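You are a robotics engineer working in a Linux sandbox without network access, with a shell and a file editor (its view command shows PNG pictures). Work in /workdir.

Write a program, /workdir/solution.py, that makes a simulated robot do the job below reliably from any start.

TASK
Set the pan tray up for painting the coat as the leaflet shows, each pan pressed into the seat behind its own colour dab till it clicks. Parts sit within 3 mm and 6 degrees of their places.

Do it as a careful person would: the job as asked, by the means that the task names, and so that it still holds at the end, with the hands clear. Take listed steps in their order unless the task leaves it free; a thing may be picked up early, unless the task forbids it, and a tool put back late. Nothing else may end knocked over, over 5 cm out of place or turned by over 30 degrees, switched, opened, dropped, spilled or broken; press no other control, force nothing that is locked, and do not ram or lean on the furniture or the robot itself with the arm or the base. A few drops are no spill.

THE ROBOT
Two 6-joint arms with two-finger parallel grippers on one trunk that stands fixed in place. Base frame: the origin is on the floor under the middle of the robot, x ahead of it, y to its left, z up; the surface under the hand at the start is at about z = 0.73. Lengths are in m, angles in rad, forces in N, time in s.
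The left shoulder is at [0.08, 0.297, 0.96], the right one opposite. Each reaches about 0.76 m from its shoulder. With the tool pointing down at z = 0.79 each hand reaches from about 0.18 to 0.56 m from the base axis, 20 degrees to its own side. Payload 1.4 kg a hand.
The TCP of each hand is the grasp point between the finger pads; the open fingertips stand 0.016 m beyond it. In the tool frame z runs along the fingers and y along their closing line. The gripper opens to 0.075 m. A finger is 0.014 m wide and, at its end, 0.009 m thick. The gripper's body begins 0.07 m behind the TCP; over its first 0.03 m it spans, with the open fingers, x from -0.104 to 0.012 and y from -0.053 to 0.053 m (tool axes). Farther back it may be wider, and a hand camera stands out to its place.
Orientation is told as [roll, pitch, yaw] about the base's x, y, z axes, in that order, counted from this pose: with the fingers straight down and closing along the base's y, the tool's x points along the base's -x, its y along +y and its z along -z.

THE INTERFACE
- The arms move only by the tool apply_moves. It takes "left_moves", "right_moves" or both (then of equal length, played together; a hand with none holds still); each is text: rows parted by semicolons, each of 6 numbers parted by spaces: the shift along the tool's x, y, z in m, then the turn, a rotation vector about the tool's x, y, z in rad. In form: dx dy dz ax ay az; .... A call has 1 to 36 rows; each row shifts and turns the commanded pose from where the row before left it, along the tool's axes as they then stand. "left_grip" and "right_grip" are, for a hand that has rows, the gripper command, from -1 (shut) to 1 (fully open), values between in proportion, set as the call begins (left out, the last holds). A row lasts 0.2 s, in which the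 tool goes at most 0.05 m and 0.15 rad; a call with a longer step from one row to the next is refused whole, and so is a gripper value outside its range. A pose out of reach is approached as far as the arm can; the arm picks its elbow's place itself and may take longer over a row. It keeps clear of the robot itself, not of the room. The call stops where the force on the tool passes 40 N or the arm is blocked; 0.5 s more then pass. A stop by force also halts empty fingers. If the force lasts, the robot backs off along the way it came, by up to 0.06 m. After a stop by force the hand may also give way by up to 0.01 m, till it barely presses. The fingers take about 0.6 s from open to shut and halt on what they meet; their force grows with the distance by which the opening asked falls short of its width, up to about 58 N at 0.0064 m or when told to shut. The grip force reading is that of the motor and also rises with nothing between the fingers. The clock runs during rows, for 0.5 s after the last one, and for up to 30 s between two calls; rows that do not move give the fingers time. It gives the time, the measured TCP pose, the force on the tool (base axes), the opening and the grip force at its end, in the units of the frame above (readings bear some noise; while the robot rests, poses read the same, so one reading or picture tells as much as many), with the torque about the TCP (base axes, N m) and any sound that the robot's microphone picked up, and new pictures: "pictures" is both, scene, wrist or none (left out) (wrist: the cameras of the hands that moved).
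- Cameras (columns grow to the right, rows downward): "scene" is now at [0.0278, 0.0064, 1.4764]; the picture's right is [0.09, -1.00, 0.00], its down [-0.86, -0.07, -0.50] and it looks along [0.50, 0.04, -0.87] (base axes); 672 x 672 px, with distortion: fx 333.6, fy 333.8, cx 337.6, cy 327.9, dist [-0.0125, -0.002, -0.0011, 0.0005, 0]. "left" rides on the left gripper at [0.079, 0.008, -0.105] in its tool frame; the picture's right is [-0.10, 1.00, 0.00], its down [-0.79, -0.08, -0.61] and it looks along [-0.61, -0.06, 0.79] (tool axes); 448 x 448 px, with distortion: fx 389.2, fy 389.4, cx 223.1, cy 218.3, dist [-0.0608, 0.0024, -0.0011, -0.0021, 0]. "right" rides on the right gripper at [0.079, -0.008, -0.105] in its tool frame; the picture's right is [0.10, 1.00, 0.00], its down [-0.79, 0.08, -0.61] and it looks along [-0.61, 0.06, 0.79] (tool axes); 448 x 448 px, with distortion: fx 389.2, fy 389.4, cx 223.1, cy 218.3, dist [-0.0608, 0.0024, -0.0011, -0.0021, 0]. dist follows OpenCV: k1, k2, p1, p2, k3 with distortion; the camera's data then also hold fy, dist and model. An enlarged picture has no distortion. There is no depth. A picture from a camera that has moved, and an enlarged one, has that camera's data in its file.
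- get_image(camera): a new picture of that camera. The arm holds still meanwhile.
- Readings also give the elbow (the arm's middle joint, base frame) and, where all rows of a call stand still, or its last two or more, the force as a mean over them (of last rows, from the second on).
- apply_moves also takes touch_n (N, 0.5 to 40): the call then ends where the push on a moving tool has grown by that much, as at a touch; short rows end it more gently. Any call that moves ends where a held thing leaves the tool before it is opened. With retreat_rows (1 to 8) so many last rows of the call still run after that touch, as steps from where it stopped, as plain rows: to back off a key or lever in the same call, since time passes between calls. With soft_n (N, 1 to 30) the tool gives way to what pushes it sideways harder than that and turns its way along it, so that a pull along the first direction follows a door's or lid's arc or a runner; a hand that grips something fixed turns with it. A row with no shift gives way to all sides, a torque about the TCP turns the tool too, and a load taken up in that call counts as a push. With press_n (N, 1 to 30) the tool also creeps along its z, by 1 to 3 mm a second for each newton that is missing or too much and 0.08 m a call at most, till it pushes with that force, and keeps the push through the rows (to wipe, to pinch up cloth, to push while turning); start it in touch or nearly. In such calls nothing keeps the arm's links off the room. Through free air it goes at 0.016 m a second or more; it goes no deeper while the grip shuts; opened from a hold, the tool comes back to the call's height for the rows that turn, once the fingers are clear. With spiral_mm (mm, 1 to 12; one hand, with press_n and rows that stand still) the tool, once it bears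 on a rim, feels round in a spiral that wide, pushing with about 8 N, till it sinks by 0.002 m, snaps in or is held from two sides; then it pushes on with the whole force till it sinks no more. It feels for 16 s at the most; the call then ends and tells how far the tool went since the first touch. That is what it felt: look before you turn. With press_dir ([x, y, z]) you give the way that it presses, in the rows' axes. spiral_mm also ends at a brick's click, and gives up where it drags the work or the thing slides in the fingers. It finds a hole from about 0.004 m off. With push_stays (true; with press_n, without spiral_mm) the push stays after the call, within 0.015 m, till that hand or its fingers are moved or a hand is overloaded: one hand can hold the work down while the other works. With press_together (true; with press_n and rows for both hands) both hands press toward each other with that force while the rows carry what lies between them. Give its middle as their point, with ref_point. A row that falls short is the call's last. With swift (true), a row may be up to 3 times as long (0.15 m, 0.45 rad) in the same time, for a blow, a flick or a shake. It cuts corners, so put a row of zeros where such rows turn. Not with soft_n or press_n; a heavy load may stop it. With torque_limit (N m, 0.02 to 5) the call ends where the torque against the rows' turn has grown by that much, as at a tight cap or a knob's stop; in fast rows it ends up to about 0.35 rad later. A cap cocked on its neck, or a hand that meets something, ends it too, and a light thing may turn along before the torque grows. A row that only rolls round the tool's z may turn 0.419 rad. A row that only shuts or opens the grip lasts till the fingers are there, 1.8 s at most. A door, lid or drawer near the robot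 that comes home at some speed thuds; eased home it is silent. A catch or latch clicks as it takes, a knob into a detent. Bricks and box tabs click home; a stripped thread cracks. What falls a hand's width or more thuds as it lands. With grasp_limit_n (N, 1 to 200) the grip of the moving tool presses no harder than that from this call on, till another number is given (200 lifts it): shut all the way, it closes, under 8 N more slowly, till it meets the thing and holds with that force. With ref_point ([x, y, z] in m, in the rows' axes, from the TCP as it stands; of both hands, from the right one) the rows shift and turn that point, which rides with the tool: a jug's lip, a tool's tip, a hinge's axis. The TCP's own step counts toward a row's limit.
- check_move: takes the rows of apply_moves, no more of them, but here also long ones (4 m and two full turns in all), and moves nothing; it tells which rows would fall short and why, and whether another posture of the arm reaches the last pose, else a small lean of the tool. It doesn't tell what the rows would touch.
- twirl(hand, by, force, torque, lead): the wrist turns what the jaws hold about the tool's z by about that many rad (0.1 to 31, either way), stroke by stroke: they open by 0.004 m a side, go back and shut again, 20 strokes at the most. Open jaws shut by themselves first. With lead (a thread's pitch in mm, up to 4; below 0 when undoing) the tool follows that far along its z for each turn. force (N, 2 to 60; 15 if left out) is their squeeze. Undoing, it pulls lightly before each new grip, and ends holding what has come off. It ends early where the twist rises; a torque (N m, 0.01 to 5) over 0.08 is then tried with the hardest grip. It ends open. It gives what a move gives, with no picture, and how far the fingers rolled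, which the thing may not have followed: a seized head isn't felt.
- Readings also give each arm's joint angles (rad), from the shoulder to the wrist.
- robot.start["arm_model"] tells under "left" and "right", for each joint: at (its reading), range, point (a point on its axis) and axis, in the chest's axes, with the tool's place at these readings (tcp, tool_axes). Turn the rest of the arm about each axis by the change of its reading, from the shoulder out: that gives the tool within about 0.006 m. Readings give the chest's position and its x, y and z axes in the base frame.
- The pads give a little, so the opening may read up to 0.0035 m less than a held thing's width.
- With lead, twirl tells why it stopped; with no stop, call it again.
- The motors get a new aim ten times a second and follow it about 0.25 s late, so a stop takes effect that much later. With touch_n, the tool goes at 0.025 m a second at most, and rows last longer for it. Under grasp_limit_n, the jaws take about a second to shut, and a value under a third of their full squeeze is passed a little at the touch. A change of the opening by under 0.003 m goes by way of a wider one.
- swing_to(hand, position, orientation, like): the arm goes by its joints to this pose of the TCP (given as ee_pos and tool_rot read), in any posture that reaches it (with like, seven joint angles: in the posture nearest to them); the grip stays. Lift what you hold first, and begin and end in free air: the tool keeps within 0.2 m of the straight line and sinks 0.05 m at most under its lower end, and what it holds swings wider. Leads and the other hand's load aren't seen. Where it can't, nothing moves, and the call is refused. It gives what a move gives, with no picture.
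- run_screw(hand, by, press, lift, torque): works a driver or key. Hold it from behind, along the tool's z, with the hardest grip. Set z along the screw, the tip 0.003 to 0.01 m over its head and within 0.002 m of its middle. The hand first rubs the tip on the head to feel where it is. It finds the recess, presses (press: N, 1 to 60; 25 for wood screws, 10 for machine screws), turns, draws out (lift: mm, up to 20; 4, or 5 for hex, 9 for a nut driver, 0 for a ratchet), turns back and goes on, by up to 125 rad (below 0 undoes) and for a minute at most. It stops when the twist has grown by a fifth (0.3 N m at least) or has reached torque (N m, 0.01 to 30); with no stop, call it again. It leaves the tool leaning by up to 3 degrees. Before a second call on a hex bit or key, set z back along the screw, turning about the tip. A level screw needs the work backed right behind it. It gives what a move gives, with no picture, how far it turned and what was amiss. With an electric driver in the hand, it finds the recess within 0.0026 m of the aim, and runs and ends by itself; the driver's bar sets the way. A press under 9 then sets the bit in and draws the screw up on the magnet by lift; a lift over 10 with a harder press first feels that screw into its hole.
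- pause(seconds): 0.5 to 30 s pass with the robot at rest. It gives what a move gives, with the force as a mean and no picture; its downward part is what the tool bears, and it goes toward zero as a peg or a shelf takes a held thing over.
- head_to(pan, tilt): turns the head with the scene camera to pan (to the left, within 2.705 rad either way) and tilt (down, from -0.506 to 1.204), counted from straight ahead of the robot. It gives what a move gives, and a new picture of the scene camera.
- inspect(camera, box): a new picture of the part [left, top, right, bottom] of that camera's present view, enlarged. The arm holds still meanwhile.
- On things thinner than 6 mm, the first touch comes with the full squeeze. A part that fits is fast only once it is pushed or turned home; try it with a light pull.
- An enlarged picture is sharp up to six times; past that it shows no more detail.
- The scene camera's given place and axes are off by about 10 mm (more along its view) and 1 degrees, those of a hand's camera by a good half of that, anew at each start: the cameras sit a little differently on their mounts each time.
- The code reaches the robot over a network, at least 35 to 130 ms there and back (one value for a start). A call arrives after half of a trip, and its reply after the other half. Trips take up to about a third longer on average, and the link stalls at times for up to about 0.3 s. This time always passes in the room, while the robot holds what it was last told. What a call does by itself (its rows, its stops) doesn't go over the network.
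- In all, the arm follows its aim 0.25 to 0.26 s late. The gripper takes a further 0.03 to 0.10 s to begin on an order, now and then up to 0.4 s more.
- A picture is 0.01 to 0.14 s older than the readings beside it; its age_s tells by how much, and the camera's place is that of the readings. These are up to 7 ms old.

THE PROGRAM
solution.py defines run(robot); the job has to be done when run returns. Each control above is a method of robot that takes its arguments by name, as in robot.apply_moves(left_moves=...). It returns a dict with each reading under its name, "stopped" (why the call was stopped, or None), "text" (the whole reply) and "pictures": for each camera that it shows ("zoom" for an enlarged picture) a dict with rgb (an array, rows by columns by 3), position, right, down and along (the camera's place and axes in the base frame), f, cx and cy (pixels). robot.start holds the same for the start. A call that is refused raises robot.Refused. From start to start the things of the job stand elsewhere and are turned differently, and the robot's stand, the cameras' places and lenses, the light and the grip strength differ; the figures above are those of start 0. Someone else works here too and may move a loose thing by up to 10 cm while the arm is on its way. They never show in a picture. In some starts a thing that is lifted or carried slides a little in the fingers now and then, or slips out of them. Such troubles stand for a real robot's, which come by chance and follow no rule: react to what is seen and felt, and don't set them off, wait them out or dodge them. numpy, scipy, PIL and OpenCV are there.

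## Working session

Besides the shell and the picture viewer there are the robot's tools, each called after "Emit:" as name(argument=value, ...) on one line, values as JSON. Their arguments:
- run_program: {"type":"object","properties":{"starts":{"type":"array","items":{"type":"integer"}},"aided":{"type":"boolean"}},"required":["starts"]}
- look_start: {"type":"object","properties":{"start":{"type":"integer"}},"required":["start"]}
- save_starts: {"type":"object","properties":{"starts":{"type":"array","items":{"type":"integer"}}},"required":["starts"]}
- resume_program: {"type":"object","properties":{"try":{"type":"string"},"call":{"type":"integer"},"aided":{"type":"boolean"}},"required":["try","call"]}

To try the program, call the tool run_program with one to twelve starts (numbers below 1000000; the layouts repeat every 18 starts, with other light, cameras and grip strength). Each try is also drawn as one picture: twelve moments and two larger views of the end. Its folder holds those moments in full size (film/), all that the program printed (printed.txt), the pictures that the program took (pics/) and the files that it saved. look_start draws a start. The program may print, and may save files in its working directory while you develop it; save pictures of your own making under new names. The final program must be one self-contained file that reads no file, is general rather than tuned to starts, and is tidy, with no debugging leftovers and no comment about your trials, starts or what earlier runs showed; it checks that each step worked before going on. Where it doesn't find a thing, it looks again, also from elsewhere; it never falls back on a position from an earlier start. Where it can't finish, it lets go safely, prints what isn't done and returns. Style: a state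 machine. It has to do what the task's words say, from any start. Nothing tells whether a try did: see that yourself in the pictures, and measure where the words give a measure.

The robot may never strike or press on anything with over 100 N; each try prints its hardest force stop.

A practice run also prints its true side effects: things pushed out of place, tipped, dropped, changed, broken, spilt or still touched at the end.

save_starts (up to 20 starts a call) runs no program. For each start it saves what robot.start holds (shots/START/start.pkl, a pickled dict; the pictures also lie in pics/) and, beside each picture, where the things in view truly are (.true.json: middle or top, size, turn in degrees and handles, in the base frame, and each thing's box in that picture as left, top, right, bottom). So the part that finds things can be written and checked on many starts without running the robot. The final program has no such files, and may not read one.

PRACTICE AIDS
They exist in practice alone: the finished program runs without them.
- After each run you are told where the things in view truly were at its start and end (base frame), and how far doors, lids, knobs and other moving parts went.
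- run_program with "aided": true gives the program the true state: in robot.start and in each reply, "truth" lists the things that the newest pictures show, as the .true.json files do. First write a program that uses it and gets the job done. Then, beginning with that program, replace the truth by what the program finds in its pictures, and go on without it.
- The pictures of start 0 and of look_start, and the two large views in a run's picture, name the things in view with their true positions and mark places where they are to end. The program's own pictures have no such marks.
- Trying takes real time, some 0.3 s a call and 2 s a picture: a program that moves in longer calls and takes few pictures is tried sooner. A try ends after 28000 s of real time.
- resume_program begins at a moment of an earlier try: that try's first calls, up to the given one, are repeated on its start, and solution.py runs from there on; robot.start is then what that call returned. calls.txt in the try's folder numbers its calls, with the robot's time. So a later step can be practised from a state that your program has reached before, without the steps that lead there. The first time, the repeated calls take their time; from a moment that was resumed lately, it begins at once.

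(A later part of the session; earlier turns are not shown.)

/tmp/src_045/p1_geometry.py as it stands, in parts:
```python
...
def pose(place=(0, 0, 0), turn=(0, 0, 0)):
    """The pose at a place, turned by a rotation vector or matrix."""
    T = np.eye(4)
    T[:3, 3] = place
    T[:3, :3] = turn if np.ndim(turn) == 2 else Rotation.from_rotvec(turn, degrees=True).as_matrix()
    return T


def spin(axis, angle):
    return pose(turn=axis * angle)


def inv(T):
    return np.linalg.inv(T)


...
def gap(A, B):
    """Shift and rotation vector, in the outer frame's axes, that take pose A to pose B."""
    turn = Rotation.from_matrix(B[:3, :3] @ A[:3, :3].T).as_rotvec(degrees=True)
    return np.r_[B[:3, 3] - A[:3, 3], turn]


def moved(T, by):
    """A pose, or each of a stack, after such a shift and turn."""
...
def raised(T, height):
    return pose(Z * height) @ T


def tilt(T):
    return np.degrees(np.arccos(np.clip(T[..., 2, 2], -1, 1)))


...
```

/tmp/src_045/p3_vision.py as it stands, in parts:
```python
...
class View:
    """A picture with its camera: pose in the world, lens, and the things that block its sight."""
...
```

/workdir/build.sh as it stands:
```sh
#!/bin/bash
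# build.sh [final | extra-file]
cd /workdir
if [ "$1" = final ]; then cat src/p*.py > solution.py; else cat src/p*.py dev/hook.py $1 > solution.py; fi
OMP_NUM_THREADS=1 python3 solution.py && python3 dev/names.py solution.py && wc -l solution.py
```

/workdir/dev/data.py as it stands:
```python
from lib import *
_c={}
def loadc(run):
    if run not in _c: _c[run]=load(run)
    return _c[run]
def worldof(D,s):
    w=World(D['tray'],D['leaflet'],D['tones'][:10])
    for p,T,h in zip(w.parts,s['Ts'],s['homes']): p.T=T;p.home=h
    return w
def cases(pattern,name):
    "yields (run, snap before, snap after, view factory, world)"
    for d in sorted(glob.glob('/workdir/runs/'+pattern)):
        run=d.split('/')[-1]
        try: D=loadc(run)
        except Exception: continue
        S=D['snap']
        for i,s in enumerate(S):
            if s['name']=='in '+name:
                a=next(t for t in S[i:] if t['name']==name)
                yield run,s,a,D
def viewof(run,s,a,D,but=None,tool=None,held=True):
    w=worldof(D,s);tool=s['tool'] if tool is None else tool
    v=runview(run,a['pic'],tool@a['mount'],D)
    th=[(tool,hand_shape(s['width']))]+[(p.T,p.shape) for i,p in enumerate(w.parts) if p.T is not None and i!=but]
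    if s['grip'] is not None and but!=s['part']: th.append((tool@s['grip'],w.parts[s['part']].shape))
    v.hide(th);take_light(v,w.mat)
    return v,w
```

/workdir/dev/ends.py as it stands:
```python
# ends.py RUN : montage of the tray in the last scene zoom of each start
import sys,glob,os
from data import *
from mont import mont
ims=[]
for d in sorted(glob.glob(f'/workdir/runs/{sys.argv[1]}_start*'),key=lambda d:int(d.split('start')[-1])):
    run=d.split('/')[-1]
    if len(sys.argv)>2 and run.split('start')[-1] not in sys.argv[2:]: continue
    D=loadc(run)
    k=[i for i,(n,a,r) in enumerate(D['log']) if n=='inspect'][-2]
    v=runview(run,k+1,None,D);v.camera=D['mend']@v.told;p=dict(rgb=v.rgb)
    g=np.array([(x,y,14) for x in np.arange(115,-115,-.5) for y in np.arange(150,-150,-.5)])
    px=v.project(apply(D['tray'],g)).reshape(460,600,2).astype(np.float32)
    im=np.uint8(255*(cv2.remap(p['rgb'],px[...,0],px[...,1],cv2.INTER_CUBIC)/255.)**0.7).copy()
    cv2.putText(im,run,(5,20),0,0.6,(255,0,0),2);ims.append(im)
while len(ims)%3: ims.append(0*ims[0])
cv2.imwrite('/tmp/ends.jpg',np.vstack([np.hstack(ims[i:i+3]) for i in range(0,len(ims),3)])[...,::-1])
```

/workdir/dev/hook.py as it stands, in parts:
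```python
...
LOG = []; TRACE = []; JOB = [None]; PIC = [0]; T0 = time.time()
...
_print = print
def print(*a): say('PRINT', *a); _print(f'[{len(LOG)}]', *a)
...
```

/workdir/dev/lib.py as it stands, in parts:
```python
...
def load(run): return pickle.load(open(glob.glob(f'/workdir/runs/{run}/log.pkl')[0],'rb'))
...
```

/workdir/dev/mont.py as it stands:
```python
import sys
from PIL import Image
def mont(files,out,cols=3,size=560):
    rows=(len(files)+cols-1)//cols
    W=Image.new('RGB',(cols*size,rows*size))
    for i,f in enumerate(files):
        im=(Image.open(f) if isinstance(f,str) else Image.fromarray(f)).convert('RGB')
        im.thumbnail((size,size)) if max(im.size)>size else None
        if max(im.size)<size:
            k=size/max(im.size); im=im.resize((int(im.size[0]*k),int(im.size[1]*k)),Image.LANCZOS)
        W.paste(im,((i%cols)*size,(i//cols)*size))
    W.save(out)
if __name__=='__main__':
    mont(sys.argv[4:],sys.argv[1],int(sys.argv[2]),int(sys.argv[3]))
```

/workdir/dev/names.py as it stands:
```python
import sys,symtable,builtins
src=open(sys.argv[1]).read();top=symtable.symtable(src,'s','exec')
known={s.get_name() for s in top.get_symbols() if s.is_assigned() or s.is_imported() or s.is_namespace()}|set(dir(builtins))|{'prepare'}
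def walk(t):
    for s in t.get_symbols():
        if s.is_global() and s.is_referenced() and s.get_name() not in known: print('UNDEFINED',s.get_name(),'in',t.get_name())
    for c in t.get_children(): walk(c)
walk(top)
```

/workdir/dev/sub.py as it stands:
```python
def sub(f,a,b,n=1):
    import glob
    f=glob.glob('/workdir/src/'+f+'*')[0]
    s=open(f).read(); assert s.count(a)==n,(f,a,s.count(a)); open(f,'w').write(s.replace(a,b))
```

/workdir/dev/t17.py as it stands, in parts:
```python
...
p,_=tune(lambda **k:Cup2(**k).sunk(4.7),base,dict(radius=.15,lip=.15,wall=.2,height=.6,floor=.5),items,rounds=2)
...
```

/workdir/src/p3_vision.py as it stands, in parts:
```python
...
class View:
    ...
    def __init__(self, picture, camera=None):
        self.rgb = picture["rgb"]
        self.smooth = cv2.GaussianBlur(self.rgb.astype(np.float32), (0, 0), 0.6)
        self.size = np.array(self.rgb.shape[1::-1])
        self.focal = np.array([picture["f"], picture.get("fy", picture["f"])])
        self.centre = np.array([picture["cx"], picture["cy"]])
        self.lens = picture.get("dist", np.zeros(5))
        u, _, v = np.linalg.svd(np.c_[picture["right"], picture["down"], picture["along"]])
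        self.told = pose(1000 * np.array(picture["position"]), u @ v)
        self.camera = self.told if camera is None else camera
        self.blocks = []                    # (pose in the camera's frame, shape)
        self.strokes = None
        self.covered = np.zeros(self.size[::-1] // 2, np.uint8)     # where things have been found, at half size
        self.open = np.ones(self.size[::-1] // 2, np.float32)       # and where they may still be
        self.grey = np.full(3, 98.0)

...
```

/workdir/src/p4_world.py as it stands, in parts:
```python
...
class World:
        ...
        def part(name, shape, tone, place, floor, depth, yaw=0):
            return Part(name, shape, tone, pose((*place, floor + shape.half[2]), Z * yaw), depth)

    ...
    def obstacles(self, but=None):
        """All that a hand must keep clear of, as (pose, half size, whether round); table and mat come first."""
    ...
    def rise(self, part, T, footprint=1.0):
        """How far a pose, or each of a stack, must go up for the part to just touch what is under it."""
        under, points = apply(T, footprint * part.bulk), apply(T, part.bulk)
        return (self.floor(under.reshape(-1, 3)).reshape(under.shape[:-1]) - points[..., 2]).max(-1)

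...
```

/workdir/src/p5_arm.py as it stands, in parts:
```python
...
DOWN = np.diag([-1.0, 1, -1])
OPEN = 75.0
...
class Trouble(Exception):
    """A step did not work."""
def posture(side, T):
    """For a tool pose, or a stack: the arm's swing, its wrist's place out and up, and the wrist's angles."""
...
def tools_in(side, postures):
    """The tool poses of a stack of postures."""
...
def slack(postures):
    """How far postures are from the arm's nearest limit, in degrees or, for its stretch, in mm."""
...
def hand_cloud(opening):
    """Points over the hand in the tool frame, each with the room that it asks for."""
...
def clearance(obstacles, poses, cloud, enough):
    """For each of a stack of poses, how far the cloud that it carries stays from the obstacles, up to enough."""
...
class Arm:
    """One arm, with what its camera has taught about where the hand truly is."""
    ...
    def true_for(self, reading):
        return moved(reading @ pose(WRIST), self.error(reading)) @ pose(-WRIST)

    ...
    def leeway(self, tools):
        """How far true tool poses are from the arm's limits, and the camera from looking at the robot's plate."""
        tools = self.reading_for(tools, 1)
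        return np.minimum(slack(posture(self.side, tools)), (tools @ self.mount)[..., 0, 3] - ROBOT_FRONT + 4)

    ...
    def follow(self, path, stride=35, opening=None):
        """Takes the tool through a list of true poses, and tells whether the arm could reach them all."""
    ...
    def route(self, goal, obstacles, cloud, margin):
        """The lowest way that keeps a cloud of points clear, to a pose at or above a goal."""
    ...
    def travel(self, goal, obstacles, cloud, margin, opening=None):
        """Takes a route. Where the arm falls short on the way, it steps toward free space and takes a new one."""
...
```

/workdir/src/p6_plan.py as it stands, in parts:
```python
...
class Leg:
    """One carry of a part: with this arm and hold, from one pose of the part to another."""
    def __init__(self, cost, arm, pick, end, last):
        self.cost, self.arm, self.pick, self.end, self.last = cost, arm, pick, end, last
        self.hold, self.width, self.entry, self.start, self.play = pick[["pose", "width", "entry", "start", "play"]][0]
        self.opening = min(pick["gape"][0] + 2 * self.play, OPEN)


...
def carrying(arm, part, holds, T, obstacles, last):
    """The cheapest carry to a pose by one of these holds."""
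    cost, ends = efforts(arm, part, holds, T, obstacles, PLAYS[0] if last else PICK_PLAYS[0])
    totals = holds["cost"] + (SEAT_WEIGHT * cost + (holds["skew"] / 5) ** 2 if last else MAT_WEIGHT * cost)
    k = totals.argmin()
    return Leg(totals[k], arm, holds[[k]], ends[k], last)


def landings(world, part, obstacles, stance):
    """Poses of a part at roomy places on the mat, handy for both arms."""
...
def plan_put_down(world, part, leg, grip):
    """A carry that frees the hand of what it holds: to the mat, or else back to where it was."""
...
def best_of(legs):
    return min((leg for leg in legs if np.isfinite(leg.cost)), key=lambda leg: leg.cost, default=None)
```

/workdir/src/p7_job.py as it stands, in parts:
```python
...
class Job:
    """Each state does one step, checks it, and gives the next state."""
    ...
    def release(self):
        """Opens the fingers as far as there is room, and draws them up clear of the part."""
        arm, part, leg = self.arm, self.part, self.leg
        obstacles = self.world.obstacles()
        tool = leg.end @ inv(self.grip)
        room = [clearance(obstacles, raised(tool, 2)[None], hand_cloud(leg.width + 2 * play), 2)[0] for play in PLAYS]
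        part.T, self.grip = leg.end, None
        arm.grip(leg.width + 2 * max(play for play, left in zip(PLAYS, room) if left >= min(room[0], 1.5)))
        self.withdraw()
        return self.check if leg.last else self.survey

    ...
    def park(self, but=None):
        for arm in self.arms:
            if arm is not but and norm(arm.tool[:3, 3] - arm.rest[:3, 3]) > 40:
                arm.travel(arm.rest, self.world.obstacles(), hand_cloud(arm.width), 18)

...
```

```bash
cd /workdir/dev; cat > t97.py <<'EOF'
from t91 import *
import pickle
D=load('046_start175'); print('out of reach' in D['log'][221][2]['text'], sum('out of reach' in l[2].get('text','') for l in D['log']))
start=pickle.load(open(sorted(glob.glob('/workdir/shots/*/start.pkl'))[0],'rb'))
arms=[Arm('left',start,None),Arm('right',start,None)]
s=[s for s in D['snap'] if s['name']=='feel' and s['part']==11][0]
w=worldof(D,s); p=w.parts[11]; leg=Leg.__new__(Leg); vars(leg).update(s['leg']); leg.arm=arms[0]
np.set_printoptions(precision=1)
for d in [(0,0,0,0,0,0),(2,0,0,0,0,0),(-4,0,0,0,0,0),(0,0,-3,0,0,0),(0,0,-6,0,0,0),(0,0,0,0,6,0),(0,0,0,0,-6,0),(0,0,0,0,12,0),(0,0,0,0,-12,0),(-8,0,0,0,0,0),(4,0,-3,0,0,0)]:
    g=moved(s['grip'],np.array(d,float)); l=plan_put_down(w,p,leg,g)
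    tool=leg.end@inv(g)
    print(d,'planned room %.1f leeway %.1f lean %.0f'%(clearance(w.obstacles(),tool[None],hand_cloud(40),5)[0],arms[0].leeway(tool[None])[0],180-tilt(tool)),'->',l.end[:3,3],'%.1f'%l.cost)
EOF
OMP_NUM_THREADS=1 python3 t97.py
cat > t98.py <<'EOF'
from data import *
import pickle,re
src=open('/tmp/src_045/p5_arm.py').read()
ns=dict(globals()); exec(src,ns); OldArm=ns['Arm']
start=pickle.load(open(sorted(glob.glob('/workdir/shots/*/start.pkl'))[0],'rb'))
new={n:Arm(n,start,None) for n in('left','right')}; old={n:OldArm(n,start,None) for n in('left','right')}
n=ch=0
for run,s,a,D in cases(sys.argv[1],'approach'):
    w=worldof(D,s); L=s['leg']; goal=raised(L['start']@L['entry'],38); cl=np.r_[hand_cloud(s['width']),hand_cloud(L['opening'])]
    P=[]
    for A in (old,new):
        arm=A[s['arm']]; arm.read=s['tool']
        try: P.append(np.array(arm.route(goal,w.obstacles(),cl,18)))
        except Exception as e: P.append(None)
    n+=1
    if P[0] is None or P[1] is None: print(run,'none',[p is None for p in P]); continue
    if P[0].shape!=P[1].shape or abs(P[0]-P[1]).max()>1:
        ch+=1
        print(run[4:],s['call'],s['arm'],'goal',goal[:3,3].round(0),*['| top %.0f end %s clear %.0f slack %.0f'%(p[:,2,3].max(),gap(goal,p[-1]).round(0)[:3],clearance(w.obstacles(),p,cl,30).min(),slack(posture(arm.side,p)).min()) for p in P])
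print(n,ch)
EOF
OMP_NUM_THREADS=1 timeout 500 python3 t98.py '04[46]_*' | cut -c1-200
```

```text
True 1
(0, 0, 0, 0, 0, 0) planned room 1.5 leeway 20.1 lean 39 -> [255.8 170.4 753. ] 7.5
(2, 0, 0, 0, 0, 0) planned room 0.2 leeway 20.2 lean 39 -> [255.8 170.4 756. ] 7.0
(-4, 0, 0, 0, 0, 0) planned room 4.0 leeway 19.7 lean 39 -> [255.8 170.4 753. ] 6.9
(0, 0, -3, 0, 0, 0) planned room -0.9 leeway 19.9 lean 39 -> [255.8 170.4 756. ] 7.3
(0, 0, -6, 0, 0, 0) planned room -3.2 leeway 19.8 lean 39 -> [255.8 170.4 759. ] 7.1
(0, 0, 0, 0, 6, 0) planned room 5.0 leeway 18.6 lean 33 -> [255.7 110.4 753. ] 6.4
(0, 0, 0, 0, -6, 0) planned room -6.3 leeway 22.3 lean 45 -> [ 214.4 -173.7  750.7] 0.0
(0, 0, 0, 0, 12, 0) planned room 4.9 leeway 17.8 lean 27 -> [255.8 170.4 753. ] 6.1
(0, 0, 0, 0, -12, 0) planned room -20.5 leeway 25.2 lean 51 -> [ 214.4 -173.7  750.7] 0.0
(-8, 0, 0, 0, 0, 0) planned room 5.0 leeway 19.4 lean 39 -> [255.8 170.4 753. ] 6.8
(4, 0, -3, 0, 0, 0) planned room -3.4 leeway 20.3 lean 39 -> [255.8 170.4 759. ] 7.1
start170 448 left goal [547. 277. 800.] | top 923 end [ -2.   0. 123.] clear 14 slack -2 | top 800 end [0. 0. 0.] clear 13 slack 26
start175 221 left goal [493. 380. 800.] | top 944 end [ -2.  -1. 144.] clear 11 slack -4 | top 803 end [0. 0. 0.] clear 9 slack 28
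273 2
```

```bash
cd /workdir/dev; python3 - <<'EOF'
from sub import sub
sub('p6','''    """A carry that frees the hand of what it holds: to the mat, or else back to where it was."""
    obstacles, hold = world.obstacles(but=part), leg.pick.copy()
    hold["pose"] = inv(grip)
    spots = landings(world, part, obstacles, pose())
    for height in (0, 3, 6):                # a finger may reach the mat before the part does
        if best := best_of([carrying(leg.arm, part, hold, raised(T, height), obstacles, False) for T in spots]):
            return best
    return Leg(0, leg.arm, hold, leg.start, False)
''','''    """A carry that frees the hand of what it holds: to the mat, if need be a little tipped, or else back."""
    obstacles, hold = world.obstacles(but=part), leg.pick.copy()
    spots = landings(world, part, obstacles, pose())
    for tip, height in ((0, 0), (0, 3), (9, 3), (-9, 3), (18, 3), (-18, 3)):
        hold["pose"] = inv(moved(grip, np.r_[0, 0, 0, Y * tip]))
        best = best_of([carrying(leg.arm, part, hold, raised(T, height), obstacles, False) for T in spots])
        if best:
            end = best.end @ best.hold @ grip
            best.end = raised(end, world.rise(part, end))
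            return best
    return Leg(0, leg.arm, leg.pick, leg.start, False)
''')
sub('p7','TRIES = 10 ','TRIES = 14 ')
EOF
sed -i "s/'%.1f'%l.cost)/'%.1f'%l.cost,'tilt %.0f'%tilt(l.end),'room %.1f'%clearance(w.obstacles(),(l.end@inv(g))[None],hand_cloud(40),5)[0])/" t97.py; OMP_NUM_THREADS=1 python3 t97.py; grep -n "TRIES" ../src/*.py; for f in x*.py; do echo "== $f: $(wc -l < $f)"; done; cat x12.py
```

```text
True 1
(0, 0, 0, 0, 0, 0) planned room 1.5 leeway 20.1 lean 39 -> [255.8 170.4 753. ] 7.5 tilt 0 room 1.5
(2, 0, 0, 0, 0, 0) planned room 0.2 leeway 20.2 lean 39 -> [255.8 170.4 753. ] 7.0 tilt 0 room 0.2
(-4, 0, 0, 0, 0, 0) planned room 4.0 leeway 19.7 lean 39 -> [255.8 170.4 753. ] 6.9 tilt 0 room 4.0
(0, 0, -3, 0, 0, 0) planned room -0.9 leeway 19.9 lean 39 -> [255.8 170.4 753. ] 7.3 tilt 0 room -0.9
(0, 0, -6, 0, 0, 0) planned room -3.2 leeway 19.8 lean 39 -> [255.7 110.4 755.8] 6.2 tilt 9 room 4.6
(0, 0, 0, 0, 6, 0) planned room 5.0 leeway 18.6 lean 33 -> [255.7 110.4 753. ] 6.4 tilt 0 room 5.0
(0, 0, 0, 0, -6, 0) planned room -6.3 leeway 22.3 lean 45 -> [255.8 170.4 755.8] 6.6 tilt 9 room 4.8
(0, 0, 0, 0, 12, 0) planned room 4.9 leeway 17.8 lean 27 -> [255.8 170.4 753. ] 6.1 tilt 0 room 5.0
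(0, 0, 0, 0, -12, 0) planned room -20.5 leeway 25.2 lean 51 -> [255.8 170.4 755.8] 7.3 tilt 9 room 2.5
(-8, 0, 0, 0, 0, 0) planned room 5.0 leeway 19.4 lean 39 -> [255.8 170.4 753. ] 6.8 tilt 0 room 4.0
(4, 0, -3, 0, 0, 0) planned room -3.4 leeway 20.3 lean 39 -> [255.7 110.4 755.8] 6.2 tilt 9 room 5.0
../src/p7_job.py:9:TRIES = 14                                  # mishaps with one part before it is given up
../src/p7_job.py:43:                state = self.recover if self.world and self.mishaps < 3 * TRIES else self.finish
../src/p7_job.py:95:        if self.part is None or self.part.tries < TRIES / 2:
../src/p7_job.py:125:        part = self.part = next((part for part in due if part.tries < TRIES), None)
== x1.py: 7
== x10.py: 25
== x11.py: 31
== x12.py: 37
== x2.py: 22
== x3.py: 15
== x4.py: 13
== x5.py: 10
== x6.py: 26
== x7.py: 32
== x8.py: 23
== x9.py: 22
== xbase.py: 11
def prepare(job):
    # lays some parts down wrongly on purpose, forgets them, and lets the program recover
    key=round(job.robot.start['head pan, tilt'][0]*1000) if 'head pan, tilt' in job.robot.start else 0
    f=Job.choose; forced={}
    def g(j):
        w=j.world
        if not forced:
            x=w.tray[0,3]
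            if x>520: forced.update({10:[],11:[]})
            elif x>470: forced.update({1:[spin(X,90),spin(X,180)],13:[spin(X,90)]})
            elif x>420: forced.update({0:[spin(X,90)],10:[spin(X,90)],12:[spin(X,90),spin(X,180)]})
            else: forced.update({3:[spin(X,90)],11:[spin(X,90),spin(X,180)]})
            for i,p in enumerate(w.parts):
                if i not in forced: p.tries=99
        return f(j)
    Job.choose=g
    pl=plan_leg
    def plan(world,arms,part):
        todo=forced.get(world.parts.index(part))
        if not todo: return pl(world,arms,part)
        ob=world.obstacles(but=part)
        return best_of([carrying(a,part,h,T,ob,False) for a in arms for h in [picks(a,part,ob,False)] for T in landings(world,part,ob,todo[0])])
    globals()['plan_leg']=plan
    rel=Job.release
    def release(j):
        r=rel(j); todo=forced.get(j.world.parts.index(j.part))
        if todo:
            todo.pop(0); j.part.relays=0
            if not todo: j.part.T=None; j.part.tries+=1; _print('laid',j.part.name,len(LOG))
        return r
    Job.release=release
    fin=Job.finish
    def fin2(j):
        for p in j.world.parts:
            if p.tries==99: p.home=True
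        return fin(j)
    Job.finish=fin2
```

```bash
cd /workdir; cat > dev/x13.py <<'EOF'
def prepare(job):
    # forced mishaps: a bad seat in the fingers for each kind of part, tipped put-downs, a wrong belief, a stuck wrist
    todo={0,10,11,12,13,14}; seen=set(); state={}
    f=Job.choose
    def g(j):
        w=j.world
        if not state:
            state['on']=1
            for i,p in enumerate(w.parts):
                if i not in todo: p.tries=99
        if all(a.fixes for a in j.arms) and 'stuck' not in state:
            state['stuck']=1
            j.park(); a=j.arm=j.arms[0]; j.travel(pose((260,-80,880),DOWN),OPEN)
            T=tools_in(1,np.array([posture(1,a.read)]))[0]
            goal=pose((191,-118,880),Z*-65)@spin(Y,-15)@pose((0,0,0),DOWN)
            r=a.follow([goal]); r2=a.follow([raised(a.tool,60)])
            _print('stuck at',a.read[:3,3].round(0),r,r2,'slack %.1f'%slack(posture(1,a.read)),len(LOG))
            j.park(); _print('parked at',a.read[:3,3].round(0),len(LOG))
        if w.parts[0].home and 'flip' not in state and w.parts[10].T is not None:
            state['flip']=1; w.parts[10].T=w.parts[10].T@spin(X,180); _print('belief flipped',len(LOG))
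        return f(j)
    Job.choose=g
    st=Job.seating
    def seating(j):
        i=j.world.parts.index(j.part)
        if i not in seen:
            seen.add(i); raise Trouble('FORCED bad seat')
        return st(j)
    Job.seating=seating
    def put(world, part, leg, grip):
        obstacles, hold = world.obstacles(but=part), leg.pick.copy()
        spots = landings(world, part, obstacles, pose())
        for tip, height in ((9,3),(-9,3),(18,3),(-18,3),(0,0))[2*(world.parts.index(part)%2):]:
            hold["pose"] = inv(moved(grip, np.r_[0, 0, 0, Y * tip]))
            best = best_of([carrying(leg.arm, part, hold, raised(T, height), obstacles, False) for T in spots])
            if best:
                end = best.end @ best.hold @ grip
                best.end = raised(end, world.rise(part, end)); _print('put down tipped',tip,best.end[:3,3].round(0))
                return best
        _print('put back'); return Leg(0, leg.arm, leg.pick, leg.start, False)
    globals()['plan_put_down']=put
    fin=Job.finish
    def fin2(j):
        for p in j.world.parts:
            if p.tries==99: p.home=True
        return fin(j)
    Job.finish=fin2
EOF
./build.sh dev/x13.py
```

```text
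2110 solution.py
```

Emit:
run_program(starts=[175,151,152,161], aided=true)

```text
start 175: the program ran to its end; ended at 942 s after 525 calls; force stops 0; side effects: none; picture: runs/048_start175/film.png
truly, at the start (base frame, m): steel dipper middle [0.397, -0.154, 0.753], turned -24.0 degrees; steel dipper middle [0.209, -0.164, 0.75], turned -55.0 degrees; black brush rest middle [0.39, -0.29, 0.747], turned 10.0 degrees; blue sable brush middle [0.276, -0.172, 0.751], turned 180.0 degrees; yellow sable brush middle [0.336, -0.172, 0.751], turned 180.0 degrees; olive green pan middle [0.27, 0.385, 0.745], turned -90.0 degrees; ultramarine blue pan middle [0.27, 0.327, 0.745], turned -90.0 degrees; lemon yellow pan middle [0.27, 0.269, 0.745], turned -90.0 degrees; crimson red pan middle [0.345, 0.385, 0.745], turned -90.0 degrees; chestnut orange pan middle [0.345, 0.327, 0.745], turned -90.0 degrees; rose pink pan middle [0.33, 0.267, 0.745], turned -99.0 degrees; white pan middle [0.42, 0.385, 0.745], turned -90.0 degrees; black pan middle [0.431, 0.327, 0.745], turned -159.0 degrees; violet pan middle [0.42, 0.269, 0.745], turned -90.0 degrees; umber brown pan middle [0.488, 0.392, 0.745], turned -138.0 degrees; pan tray middle [0.4, 0.08, 0.755], turned -90.0 degrees
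truly, at the end (base frame, m): steel dipper middle [0.468, -0.017, 0.764], turned -55.0 degrees; steel dipper middle [0.408, -0.018, 0.764], turned 28.0 degrees; mixing dish middle [0.34, -0.017, 0.758], turned -16.0 degrees; black brush rest middle [0.336, 0.132, 0.761], turned 90.0 degrees; blue sable brush middle [0.35, 0.105, 0.77], turned -1.0 degrees; yellow sable brush middle [0.336, -0.172, 0.751], turned -180.0 degrees; olive green pan middle [0.27, 0.385, 0.745], turned -90.0 degrees; ultramarine blue pan middle [0.27, 0.327, 0.745], turned -90.0 degrees; lemon yellow pan middle [0.27, 0.269, 0.745], turned -90.0 degrees; crimson red pan middle [0.345, 0.385, 0.745], turned -90.0 degrees; chestnut orange pan middle [0.345, 0.327, 0.745], turned -90.0 degrees; rose pink pan middle [0.33, 0.267, 0.745], turned -99.0 degrees; white pan middle [0.468, 0.188, 0.756], turned 89.0 degrees; black pan middle [0.431, 0.327, 0.745], turned -159.0 degrees; violet pan middle [0.42, 0.269, 0.745], turned -90.0 degrees; umber brown pan middle [0.488, 0.392, 0.745], turned -138.0 degrees
stuck at [ 186. -103.  935.] True True slack 23.4 16
parked at [218. 465. 983.] 17
[27] pan 1 of the back row: FORCED bad seat
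put down tipped 9 [256. -10. 748.]
belief flipped 109
[126] back dipper: FORCED bad seat
put down tipped 9 [ 405. -130.  756.]
[194] front dipper: FORCED bad seat
put down tipped 18 [ 405. -130.  758.]
[222] front dipper: it is not where it was
[270] mixing dish: FORCED bad seat
put down tipped 9 [ 420. -130.  751.]
[296] mixing dish: it is not where it was
[345] brush rest: FORCED bad seat
put down tipped 18 [ 540. -110.  758.]
[384] brush rest: the right hand does not get to its aim
[443] blue brush: FORCED bad seat
put down tipped 9 [ 540. -170.  755.]
real 1479 cpu 255 calls 525 catches 1 pops 1

start 151: the program ran to its end; ended at 1024 s after 518 calls; force stops 0; side effects: none; picture: runs/048_start151/film.png
truly, at the start (base frame, m): steel dipper middle [0.493, -0.221, 0.753], turned 47.0 degrees; mixing dish middle [0.399, -0.184, 0.747], turned 64.0 degrees; black brush rest middle [0.294, -0.34, 0.746], turned 141.0 degrees; blue sable brush middle [0.276, -0.222, 0.751], turned 180.0 degrees; yellow sable brush middle [0.336, -0.222, 0.751], turned 180.0 degrees; olive green pan middle [0.27, 0.335, 0.745], turned -90.0 degrees; ultramarine blue pan middle [0.263, 0.288, 0.745], turned 127.0 degrees; lemon yellow pan middle [0.27, 0.219, 0.745], turned -90.0 degrees; crimson red pan middle [0.345, 0.335, 0.745], turned -90.0 degrees; chestnut orange pan middle [0.345, 0.277, 0.745], turned -90.0 degrees; rose pink pan middle [0.345, 0.219, 0.745], turned -90.0 degrees; white pan middle [0.42, 0.335, 0.745], turned -90.0 degrees; black pan middle [0.42, 0.277, 0.745], turned -90.0 degrees; violet pan middle [0.42, 0.219, 0.745], turned -90.0 degrees; umber brown pan middle [0.5, 0.353, 0.745], turned 51.0 degrees; pan tray middle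 [0.4, 0.03, 0.755], turned -90.0 degrees
truly, at the end (base frame, m): steel dipper middle [0.408, -0.068, 0.764], turned 76.0 degrees; steel dipper middle [0.468, -0.067, 0.764], turned 166.0 degrees; mixing dish middle [0.34, -0.068, 0.758], turned -82.0 degrees; black brush rest middle [0.336, 0.082, 0.761], turned -90.0 degrees; blue sable brush middle [0.35, 0.066, 0.77], turned -170.0 degrees; yellow sable brush middle [0.336, -0.222, 0.751], turned -180.0 degrees; olive green pan middle [0.27, 0.335, 0.745], turned -90.0 degrees; ultramarine blue pan middle [0.263, 0.288, 0.745], turned 127.0 degrees; lemon yellow pan middle [0.27, 0.219, 0.745], turned -90.0 degrees; crimson red pan middle [0.345, 0.335, 0.745], turned -90.0 degrees; chestnut orange pan middle [0.345, 0.277, 0.745], turned -90.0 degrees; rose pink pan middle [0.345, 0.219, 0.745], turned -90.0 degrees; white pan middle [0.468, 0.138, 0.756], turned 90.0 degrees; black pan middle [0.42, 0.277, 0.745], turned -90.0 degrees; violet pan middle [0.42, 0.219, 0.745], turned -90.0 degrees; umber brown pan middle [0.5, 0.353, 0.745], turned 51.0 degrees
stuck at [ 178. -111.  940.] True True slack 30.2 16
parked at [203. 458. 983.] 17
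[27] pan 1 of the back row: FORCED bad seat
put down tipped 9 [428. 338. 748.]
belief flipped 98
[113] back dipper: FORCED bad seat
put down tipped 9 [ 486. -182.  756.]
[181] front dipper: it is not where it was
[198] front dipper: FORCED bad seat
put down tipped 18 [ 486. -182.  758.]
[269] mixing dish: FORCED bad seat
put down tipped 9 [ 426. -182.  751.]
[352] brush rest: FORCED bad seat
put down tipped 18 [ 486. -182.  758.]
[441] blue brush: FORCED bad seat
put down tipped 9 [ 545. -222.  755.]
real 1575 cpu 306 calls 518 catches 1 pops 0

start 152: the program ran to its end; ended at 1076 s after 596 calls; force stops 0; side effects: none; picture: runs/048_start152/film.png
truly, at the start (base frame, m): steel dipper middle [0.293, -0.107, 0.753], turned 134.0 degrees; mixing dish middle [0.276, -0.194, 0.747], turned -170.0 degrees; black brush rest middle [0.453, -0.267, 0.75], turned 48.0 degrees; blue sable brush middle [0.326, -0.272, 0.751], turned -180.0 degrees; yellow sable brush middle [0.386, -0.272, 0.751], turned -180.0 degrees; olive green pan middle [0.32, 0.285, 0.745], turned -90.0 degrees; ultramarine blue pan middle [0.34, 0.239, 0.745], turned -22.0 degrees; lemon yellow pan middle [0.32, 0.169, 0.745], turned -90.0 degrees; crimson red pan middle [0.395, 0.285, 0.745], turned -90.0 degrees; chestnut orange pan middle [0.395, 0.227, 0.745], turned -90.0 degrees; rose pink pan middle [0.395, 0.169, 0.745], turned -90.0 degrees; white pan middle [0.453, 0.285, 0.745], turned -120.0 degrees; black pan middle [0.47, 0.227, 0.745], turned -90.0 degrees; violet pan middle [0.457, 0.163, 0.745], turned -40.0 degrees; umber brown pan middle [0.545, 0.285, 0.745], turned -90.0 degrees; pan tray middle [0.45, -0.02, 0.755], turned -90.0 degrees
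truly, at the end (base frame, m): steel dipper middle [0.519, -0.118, 0.764], turned 76.0 degrees; steel dipper middle [0.459, -0.117, 0.764], turned 72.0 degrees; mixing dish middle [0.391, -0.118, 0.758], turned -67.0 degrees; black brush rest middle [0.386, 0.033, 0.761], turned 90.0 degrees; blue sable brush middle [0.708, -0.198, 0.735], turned -152.0 degrees; yellow sable brush middle [0.386, -0.272, 0.751], turned -180.0 degrees; olive green pan middle [0.32, 0.285, 0.745], turned -90.0 degrees; ultramarine blue pan middle [0.34, 0.239, 0.745], turned -22.0 degrees; lemon yellow pan middle [0.32, 0.169, 0.745], turned -90.0 degrees; crimson red pan middle [0.395, 0.285, 0.745], turned -90.0 degrees; chestnut orange pan middle [0.395, 0.227, 0.745], turned -90.0 degrees; rose pink pan middle [0.395, 0.169, 0.745], turned -90.0 degrees; white pan middle [0.518, 0.088, 0.756], turned 90.0 degrees; black pan middle [0.47, 0.227, 0.745], turned -90.0 degrees; violet pan middle [0.457, 0.163, 0.745], turned -40.0 degrees; umber brown pan middle [0.545, 0.285, 0.745], turned -90.0 degrees
stuck at [ 184. -125.  935.] True True slack 20.5 16
parked at [218. 442. 982.] 17
[28] pan 1 of the back row: FORCED bad seat
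put down tipped 9 [309.  -7. 748.]
belief flipped 96
[111] back dipper: FORCED bad seat
put down tipped 9 [309.  -7. 756.]
[176] front dipper: FORCED bad seat
put down tipped 18 [ 491. -206.  758.]
[204] front dipper: it is not where it was
[254] mixing dish: FORCED bad seat
put down tipped 9 [309.  -7. 751.]
[322] brush rest: FORCED bad seat
put down tipped 18 [ 476. -206.  758.]
[388] brush rest: it does not go into its seat
put down tipped 18 [ 551. -205.  751.]
[507] brush rest: it does not sit in its seat
[548] blue brush: FORCED bad seat
put down tipped -9 [ 596. -245.  755.]
[583] blue brush: the fingers did not close on it
[588] blue brush: no hand can get hold of it
[590] blue brush: no hand can get hold of it
[592] blue brush: no hand can get hold of it
[594] blue brush: no hand can get hold of it
[596] Not done: blue brush is not in its place.
real 1661 cpu 302 calls 596 catches 1 pops 0

start 161: the program ran to its end; ended at 1554 s after 941 calls; force stops 0; side effects: none; picture: runs/048_start161/film.png
truly, at the start (base frame, m): steel dipper middle [0.456, -0.363, 0.753], turned 106.0 degrees; steel dipper middle [0.527, -0.332, 0.753], turned -87.0 degrees; mixing dish middle [0.664, -0.317, 0.739], turned 133.0 degrees; black brush rest middle [0.328, -0.149, 0.75], turned -167.0 degrees; blue sable brush middle [0.326, -0.272, 0.751], turned 180.0 degrees; yellow sable brush middle [0.386, -0.272, 0.751], turned 180.0 degrees; olive green pan middle [0.301, 0.269, 0.745], turned 84.0 degrees; ultramarine blue pan middle [0.32, 0.227, 0.745], turned -90.0 degrees; lemon yellow pan middle [0.32, 0.169, 0.745], turned -90.0 degrees; crimson red pan middle [0.395, 0.285, 0.745], turned -90.0 degrees; chestnut orange pan middle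 [0.401, 0.214, 0.745], turned 104.0 degrees; rose pink pan middle [0.395, 0.169, 0.745], turned -90.0 degrees; white pan middle [0.47, 0.285, 0.745], turned -90.0 degrees; black pan middle [0.47, 0.227, 0.745], turned -90.0 degrees; violet pan middle [0.47, 0.169, 0.745], turned -90.0 degrees; umber brown pan middle [0.545, 0.285, 0.745], turned -90.0 degrees
truly, at the end (base frame, m): steel dipper middle [0.459, -0.117, 0.764], turned -167.0 degrees; steel dipper middle [0.519, -0.117, 0.764], turned 167.0 degrees; mixing dish middle [0.391, -0.118, 0.758], turned -174.0 degrees; black brush rest middle [0.387, 0.033, 0.761], turned 90.0 degrees; blue sable brush middle [0.4, 0.003, 0.77], turned 0.0 degrees; yellow sable brush middle [0.386, -0.272, 0.751], turned -180.0 degrees; olive green pan middle [0.301, 0.269, 0.745], turned 84.0 degrees; ultramarine blue pan middle [0.32, 0.227, 0.745], turned -90.0 degrees; lemon yellow pan middle [0.32, 0.169, 0.745], turned -90.0 degrees; crimson red pan middle [0.395, 0.285, 0.745], turned -90.0 degrees; chestnut orange pan middle [0.401, 0.214, 0.745], turned 104.0 degrees; rose pink pan middle [0.395, 0.169, 0.745], turned -90.0 degrees; white pan middle [0.518, 0.088, 0.756], turned 90.0 degrees; black pan middle [0.47, 0.227, 0.745], turned -90.0 degrees; violet pan middle [0.47, 0.169, 0.745], turned -90.0 degrees; umber brown pan middle [0.545, 0.285, 0.745], turned -90.0 degrees
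stuck at [ 176. -126.  936.] True True slack 25.3 16
parked at [203. 447. 979.] 17
[26] pan 1 of the back row: FORCED bad seat
put down tipped 9 [318.   4. 748.]
belief flipped 94
[111] back dipper: FORCED bad seat
put down tipped 9 [ 465. -218.  756.]
[184] front dipper: FORCED bad seat
put down tipped 18 [ 525. -219.  758.]
[255] mixing dish: FORCED bad seat
put down tipped 9 [ 569. -280.  751.]
[430] mixing dish: it does not go into its seat
put down tipped 9 [ 480. -218.  751.]
[499] brush rest: FORCED bad seat
put down tipped 18 [ 480. -218.  758.]
[690] brush rest: it does not go into its seat
put down tipped 18 [ 555. -219.  751.]
[816] blue brush: FORCED bad seat
put down tipped 9 [ 599. -280.  755.]
[847] blue brush: the right hand does not get to its aim
[902] blue brush: it does not sit in its seat
real 2795 cpu 437 calls 941 catches 1 pops 1
```

```bash
cd /workdir; for s in 151 152; do echo "#### $s"; awk '/blue brush at/{f=1} f' runs/048_start$s/trace.txt | grep -v "MOVE" | cut -c1-150 | grep -v "bearing 0\|feel" | head -32; done; python3 dev/ends.py 048 151 152
```

```text
#### 151
[430 t864.1] == blue brush at [ 286. -232.  751.] tilt 1: right c2.8 w10/24 lean 1,0 slack 33,27 
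[432 t870.3]   bearing stands 0.77 d [-0.6  5.9  1.2  0.7  0.1  0.1] 
[432 t870.3]   spot 0.82 d [-0.5  5.9  1.2  0.7  0.1  0.1] err [ 18.3 -13.5  -2.4   0.4   2.2  -0.8]
[434 t874.4]   bearing stands 0.82 d [ 0.3 -0.  -0.2  0.2 -0.   0. ] 
[434 t874.4]   spot 0.84 d [ 0.1  0.2 -0.3  0.1 -0.   0.1] err [ 18.4 -14.2  -2.4   0.7   2.2  -0.8]
[441 t883.2] PRINT blue brush: FORCED bad seat
[443 t891.3]   recover
[462 t910.7]   sink 17 miss [  1.2  -0.1 -13.4] lead [ -7.8  -1.8 -13.3] Fz 3.4
[469 t921.2] survey tray [411.58  18.2 ] 0.89  missing [] doubted ['mixing dish']
[469 t921.2]   choose
[470 t933.0]   revisit
[471 t933.7]   check 0.72 off [-0.1  0.4 -1.5 -1.   0.3  0. ] home True
[471 t933.7] == blue brush at [ 544. -218.  755.] tilt 9: right c4.0 w10/24 lean 19,14 slack 57,55 
[473 t942.7]   bearing stands 0.00 d [0. 0. 0. 0. 0. 0.] 
[473 t942.7]   spot 0.77 d [ 9.9  6.9 -4.9 -0.3  2.8 -0. ] err [ 39.1 -12.6  -8.1   0.6   5.8  -1. ]
[476 t946.9]   spot 0.78 d [ 0.7 -0.6  0.6 -0.  -0.8  0. ] err [ 36.  -13.7  -7.1   0.6   4.8  -1. ]
[498 t976.4]   sink 12 miss [0.9 1.1 0.8] lead [ -2.9  -4.8 -15.6] Fz 6.6
[500 t980.1]   pressed: clicked False eased False
[512 t996.6]   check 0.63 off [-0.3  0.1 -0.   0.  -0.   0.8] home True
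[512 t996.6]   choose
[515 t1004.0] survey tray [411.58  18.2 ] 0.88  missing [] doubted ['mixing dish']
[515 t1004.0]   choose
[516 t1016.3]   revisit
[517 t1017.2]   check 0.72 off [-0.1  0.5 -1.7 -0.9  0.4 -0. ] home True
[517 t1017.2]   choose
[518 t1023.9]   finish
#### 152
[538 t960.7] == blue brush at [ 337. -258.  751.] tilt 0: right c2.9 w10/24 lean 10,10 slack 39,39 
[540 t965.9]   bearing stands 0.70 d [ 7.4  0.5 -4.2 -0.5 -0.2 -0.1] 
[540 t965.9]   spot 0.87 d [ 7.3  0.4 -4.2 -0.5 -0.3 -0.1] err [ 8.3 15.4  1.3  0.4 -1.9  1.4]
[542 t969.6]   bearing stands 0.83 d [ 0.1  0.2 -0.1 -0.1 -0.2 -0. ] 
[542 t969.6]   spot 0.88 d [-0.   0.2 -0.2 -0.1 -0.2 -0. ] err [ 7.8 15.8  1.2  0.3 -2.1  1.3]
[548 t976.9] PRINT blue brush: FORCED bad seat
[550 t982.2]   recover
[567 t998.9]   sink 15 miss [  1.    0.1 -13.4] lead [ -1.5   2.8 -13.2] Fz 4.1
[574 t1009.5] survey tray [459.28  -5.82] 0.90  missing [] doubted []
[574 t1009.5] == blue brush at [ 589. -247.  755.] tilt 9: right c4.8 w10/24 lean 9,10 slack 14,39 
[576 t1021.7]   bearing stands 0.00 d [0. 0. 0. 0. 0. 0.] 
[576 t1021.7]   spot 0.92 d [-6.  -2.2 -3.6  2.   3.7 -0.1] err [10.2  7.1  0.1  2.9  2.   1.4]
[579 t1025.8]   spot 0.93 d [-3.2  3.2  0.5 -1.8 -1.1 -0. ] err [ 3.2 16.6 -1.1  0.8  0.4  1.4]
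[583 t1030.1] PRINT blue brush: the fingers did not close on it
[585 t1033.2]   recover
[588 t1038.7] survey tray [459.28  -5.82] 0.90  missing [] doubted []
[588 t1038.7]   choose
[588 t1038.7] PRINT blue brush: no hand can get hold of it
[588 t1038.7]   recover
[590 t1038.7] survey tray [459.28  -5.82] 0.90  missing [] doubted []
[590 t1038.7]   choose
[590 t1038.7] PRINT blue brush: no hand can get hold of it
[590 t1038.7]   recover
[592 t1038.7] survey tray [459.28  -5.82] 0.90  missing [] doubted []
[592 t1038.7]   choose
[592 t1038.7] PRINT blue brush: no hand can get hold of it
[592 t1038.7]   recover
[594 t1038.7] survey tray [459.28  -5.82] 0.90  missing [] doubted []
[594 t1038.7]   choose
[594 t1038.7] PRINT blue brush: no hand can get hold of it
[594 t1038.7]   recover
[596 t1038.7] survey tray [459.28  -5.82] 0.90  missing [] doubted []
```

View /tmp/ends.jpg

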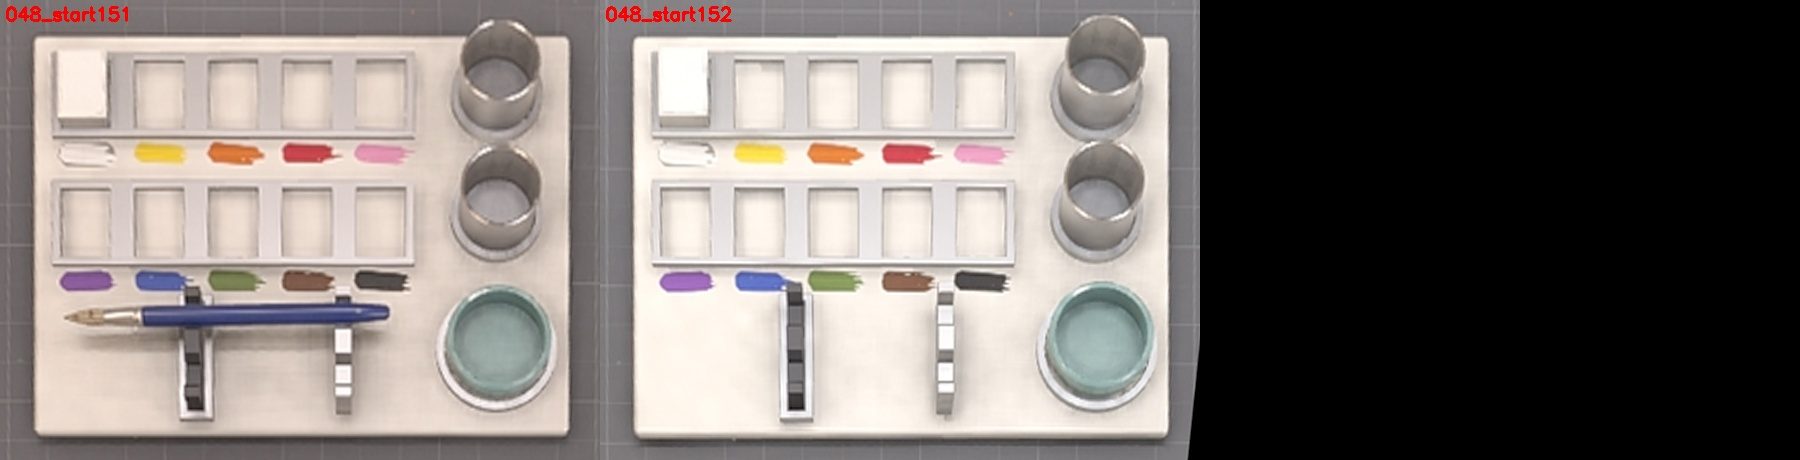

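```bash
cd /workdir/dev; python3 - <<'EOF'
from sub import sub
sub('p6','''    """A carry that frees the hand of what it holds: to the mat, if need be a little tipped, or else back."""
    obstacles, hold = world.obstacles(but=part), leg.pick.copy()
    spots = landings(world, part, obstacles, pose())
    for tip, height in ((0, 0), (0, 3), (9, 3), (-9, 3), (18, 3), (-18, 3)):
''','''    """A carry that frees the hand of what it holds: to the mat, or else back to where it was.

    If the fingers would meet the mat first, a cup is stood a little tipped: it rights itself.
    """
    obstacles, hold = world.obstacles(but=part), leg.pick.copy()
    spots = landings(world, part, obstacles, pose())
    for tip, height in [(0, 0)] + [(tip, 3) for tip in (0, 9, -9, 16, -16) if part.shape.round]:
''')
sub('p6','''            best.end = raised(end, world.rise(part, end))
''','''            best.end, best.settled = raised(end, world.rise(part, end)), raised(best.end, -height)
''')
sub('p6','''        self.hold, self.width, self.entry''','''        self.settled = end                  # the part's pose once it is let go
        self.hold, self.width, self.entry''')
sub('p7','''part.T, self.grip = leg.end, None''','''part.T, self.grip = leg.settled, None''')
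EOF
cd ..; python3 - <<'EOF'
import json,numpy as np
j=json.load(open('runs/045_start175/pics/505_left.json')); print(j)
s=open('dev/x13.py').read()
s=s.replace("todo={0,10,11,12,13,14}","todo={10,11}")
a=s.index("            j.park(); a=j.arm"); b=s.index("            _print('stuck at'")
s=s[:a]+'''            j.park(); a=j.arm=j.arms[0]
            v=View(dict(rgb=np.zeros((8,8,3),np.uint8),f=1,cx=0,cy=0,position=%s,right=%s,down=%s,along=%s))
            goal=a.true_for(v.told@inv(a.mount))
            j.travel(pose((45,0,-15))@goal,52.)
            r=a.follow([goal]); r2=a.follow([raised(a.tool,25)],8)
'''%(j['position'],j['right'],j['down'],j['along'])+s[b:]
a=s.index("        if w.parts[0].home and"); b=s.index("        return f(j)")
s=s[:a]+s[b:]
s=s.replace("best.end = raised(end, world.rise(part, end));","best.end, best.settled = raised(end, world.rise(part, end)), raised(best.end, -height);").replace("(18,3),(-18,3)","(16,3),(-16,3)")
open('dev/x14.py','w').write(s)
EOF
./build.sh dev/x14.py; grep -n "def plan_put_down" -A20 src/p6*.py
```

```text
{'position': [0.1424, -0.1079, 0.9861], 'right': [0.2692, 0.9626, 0.031], 'down': [0.8857, -0.2601, 0.3844], 'along': [0.3781, -0.076, -0.9227], 'f': 389.2, 'cx': 223.1, 'cy': 218.3, 'fy': 389.4, 'dist': [-0.0608, 0.0024, -0.0011, -0.0021, 0], 'model': 'radial', 'age_s': 0.047}
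2113 solution.py
167:def plan_put_down(world, part, leg, grip):
168-    """A carry that frees the hand of what it holds: to the mat, or else back to where it was.
169-
170-    If the fingers would meet the mat first, a cup is stood a little tipped: it rights itself.
171-    """
172-    obstacles, hold = world.obstacles(but=part), leg.pick.copy()
173-    spots = landings(world, part, obstacles, pose())
174-    for tip, height in [(0, 0)] + [(tip, 3) for tip in (0, 9, -9, 16, -16) if part.shape.round]:
175-        hold["pose"] = inv(moved(grip, np.r_[0, 0, 0, Y * tip]))
176-        best = best_of([carrying(leg.arm, part, hold, raised(T, height), obstacles, False) for T in spots])
177-        if best:
178-            end = best.end @ best.hold @ grip
179-            best.end, best.settled = raised(end, world.rise(part, end)), raised(best.end, -height)
180-            return best
181-    return Leg(0, leg.arm, leg.pick, leg.start, False)
182-
183-
184-def plan_push(world, arm, part):
185-    """A tool pose with the lowest spot of the shut fingertips on the middle of a seated pan."""
186-    pushes = np.zeros(22, HOLD)
187-    pushes["pose"] = [pose(Z * PAN.half[2], Z * yaw) @ spin(Y, 180 + lean) @ pose((7 * np.sign(lean), 0, -16))
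```

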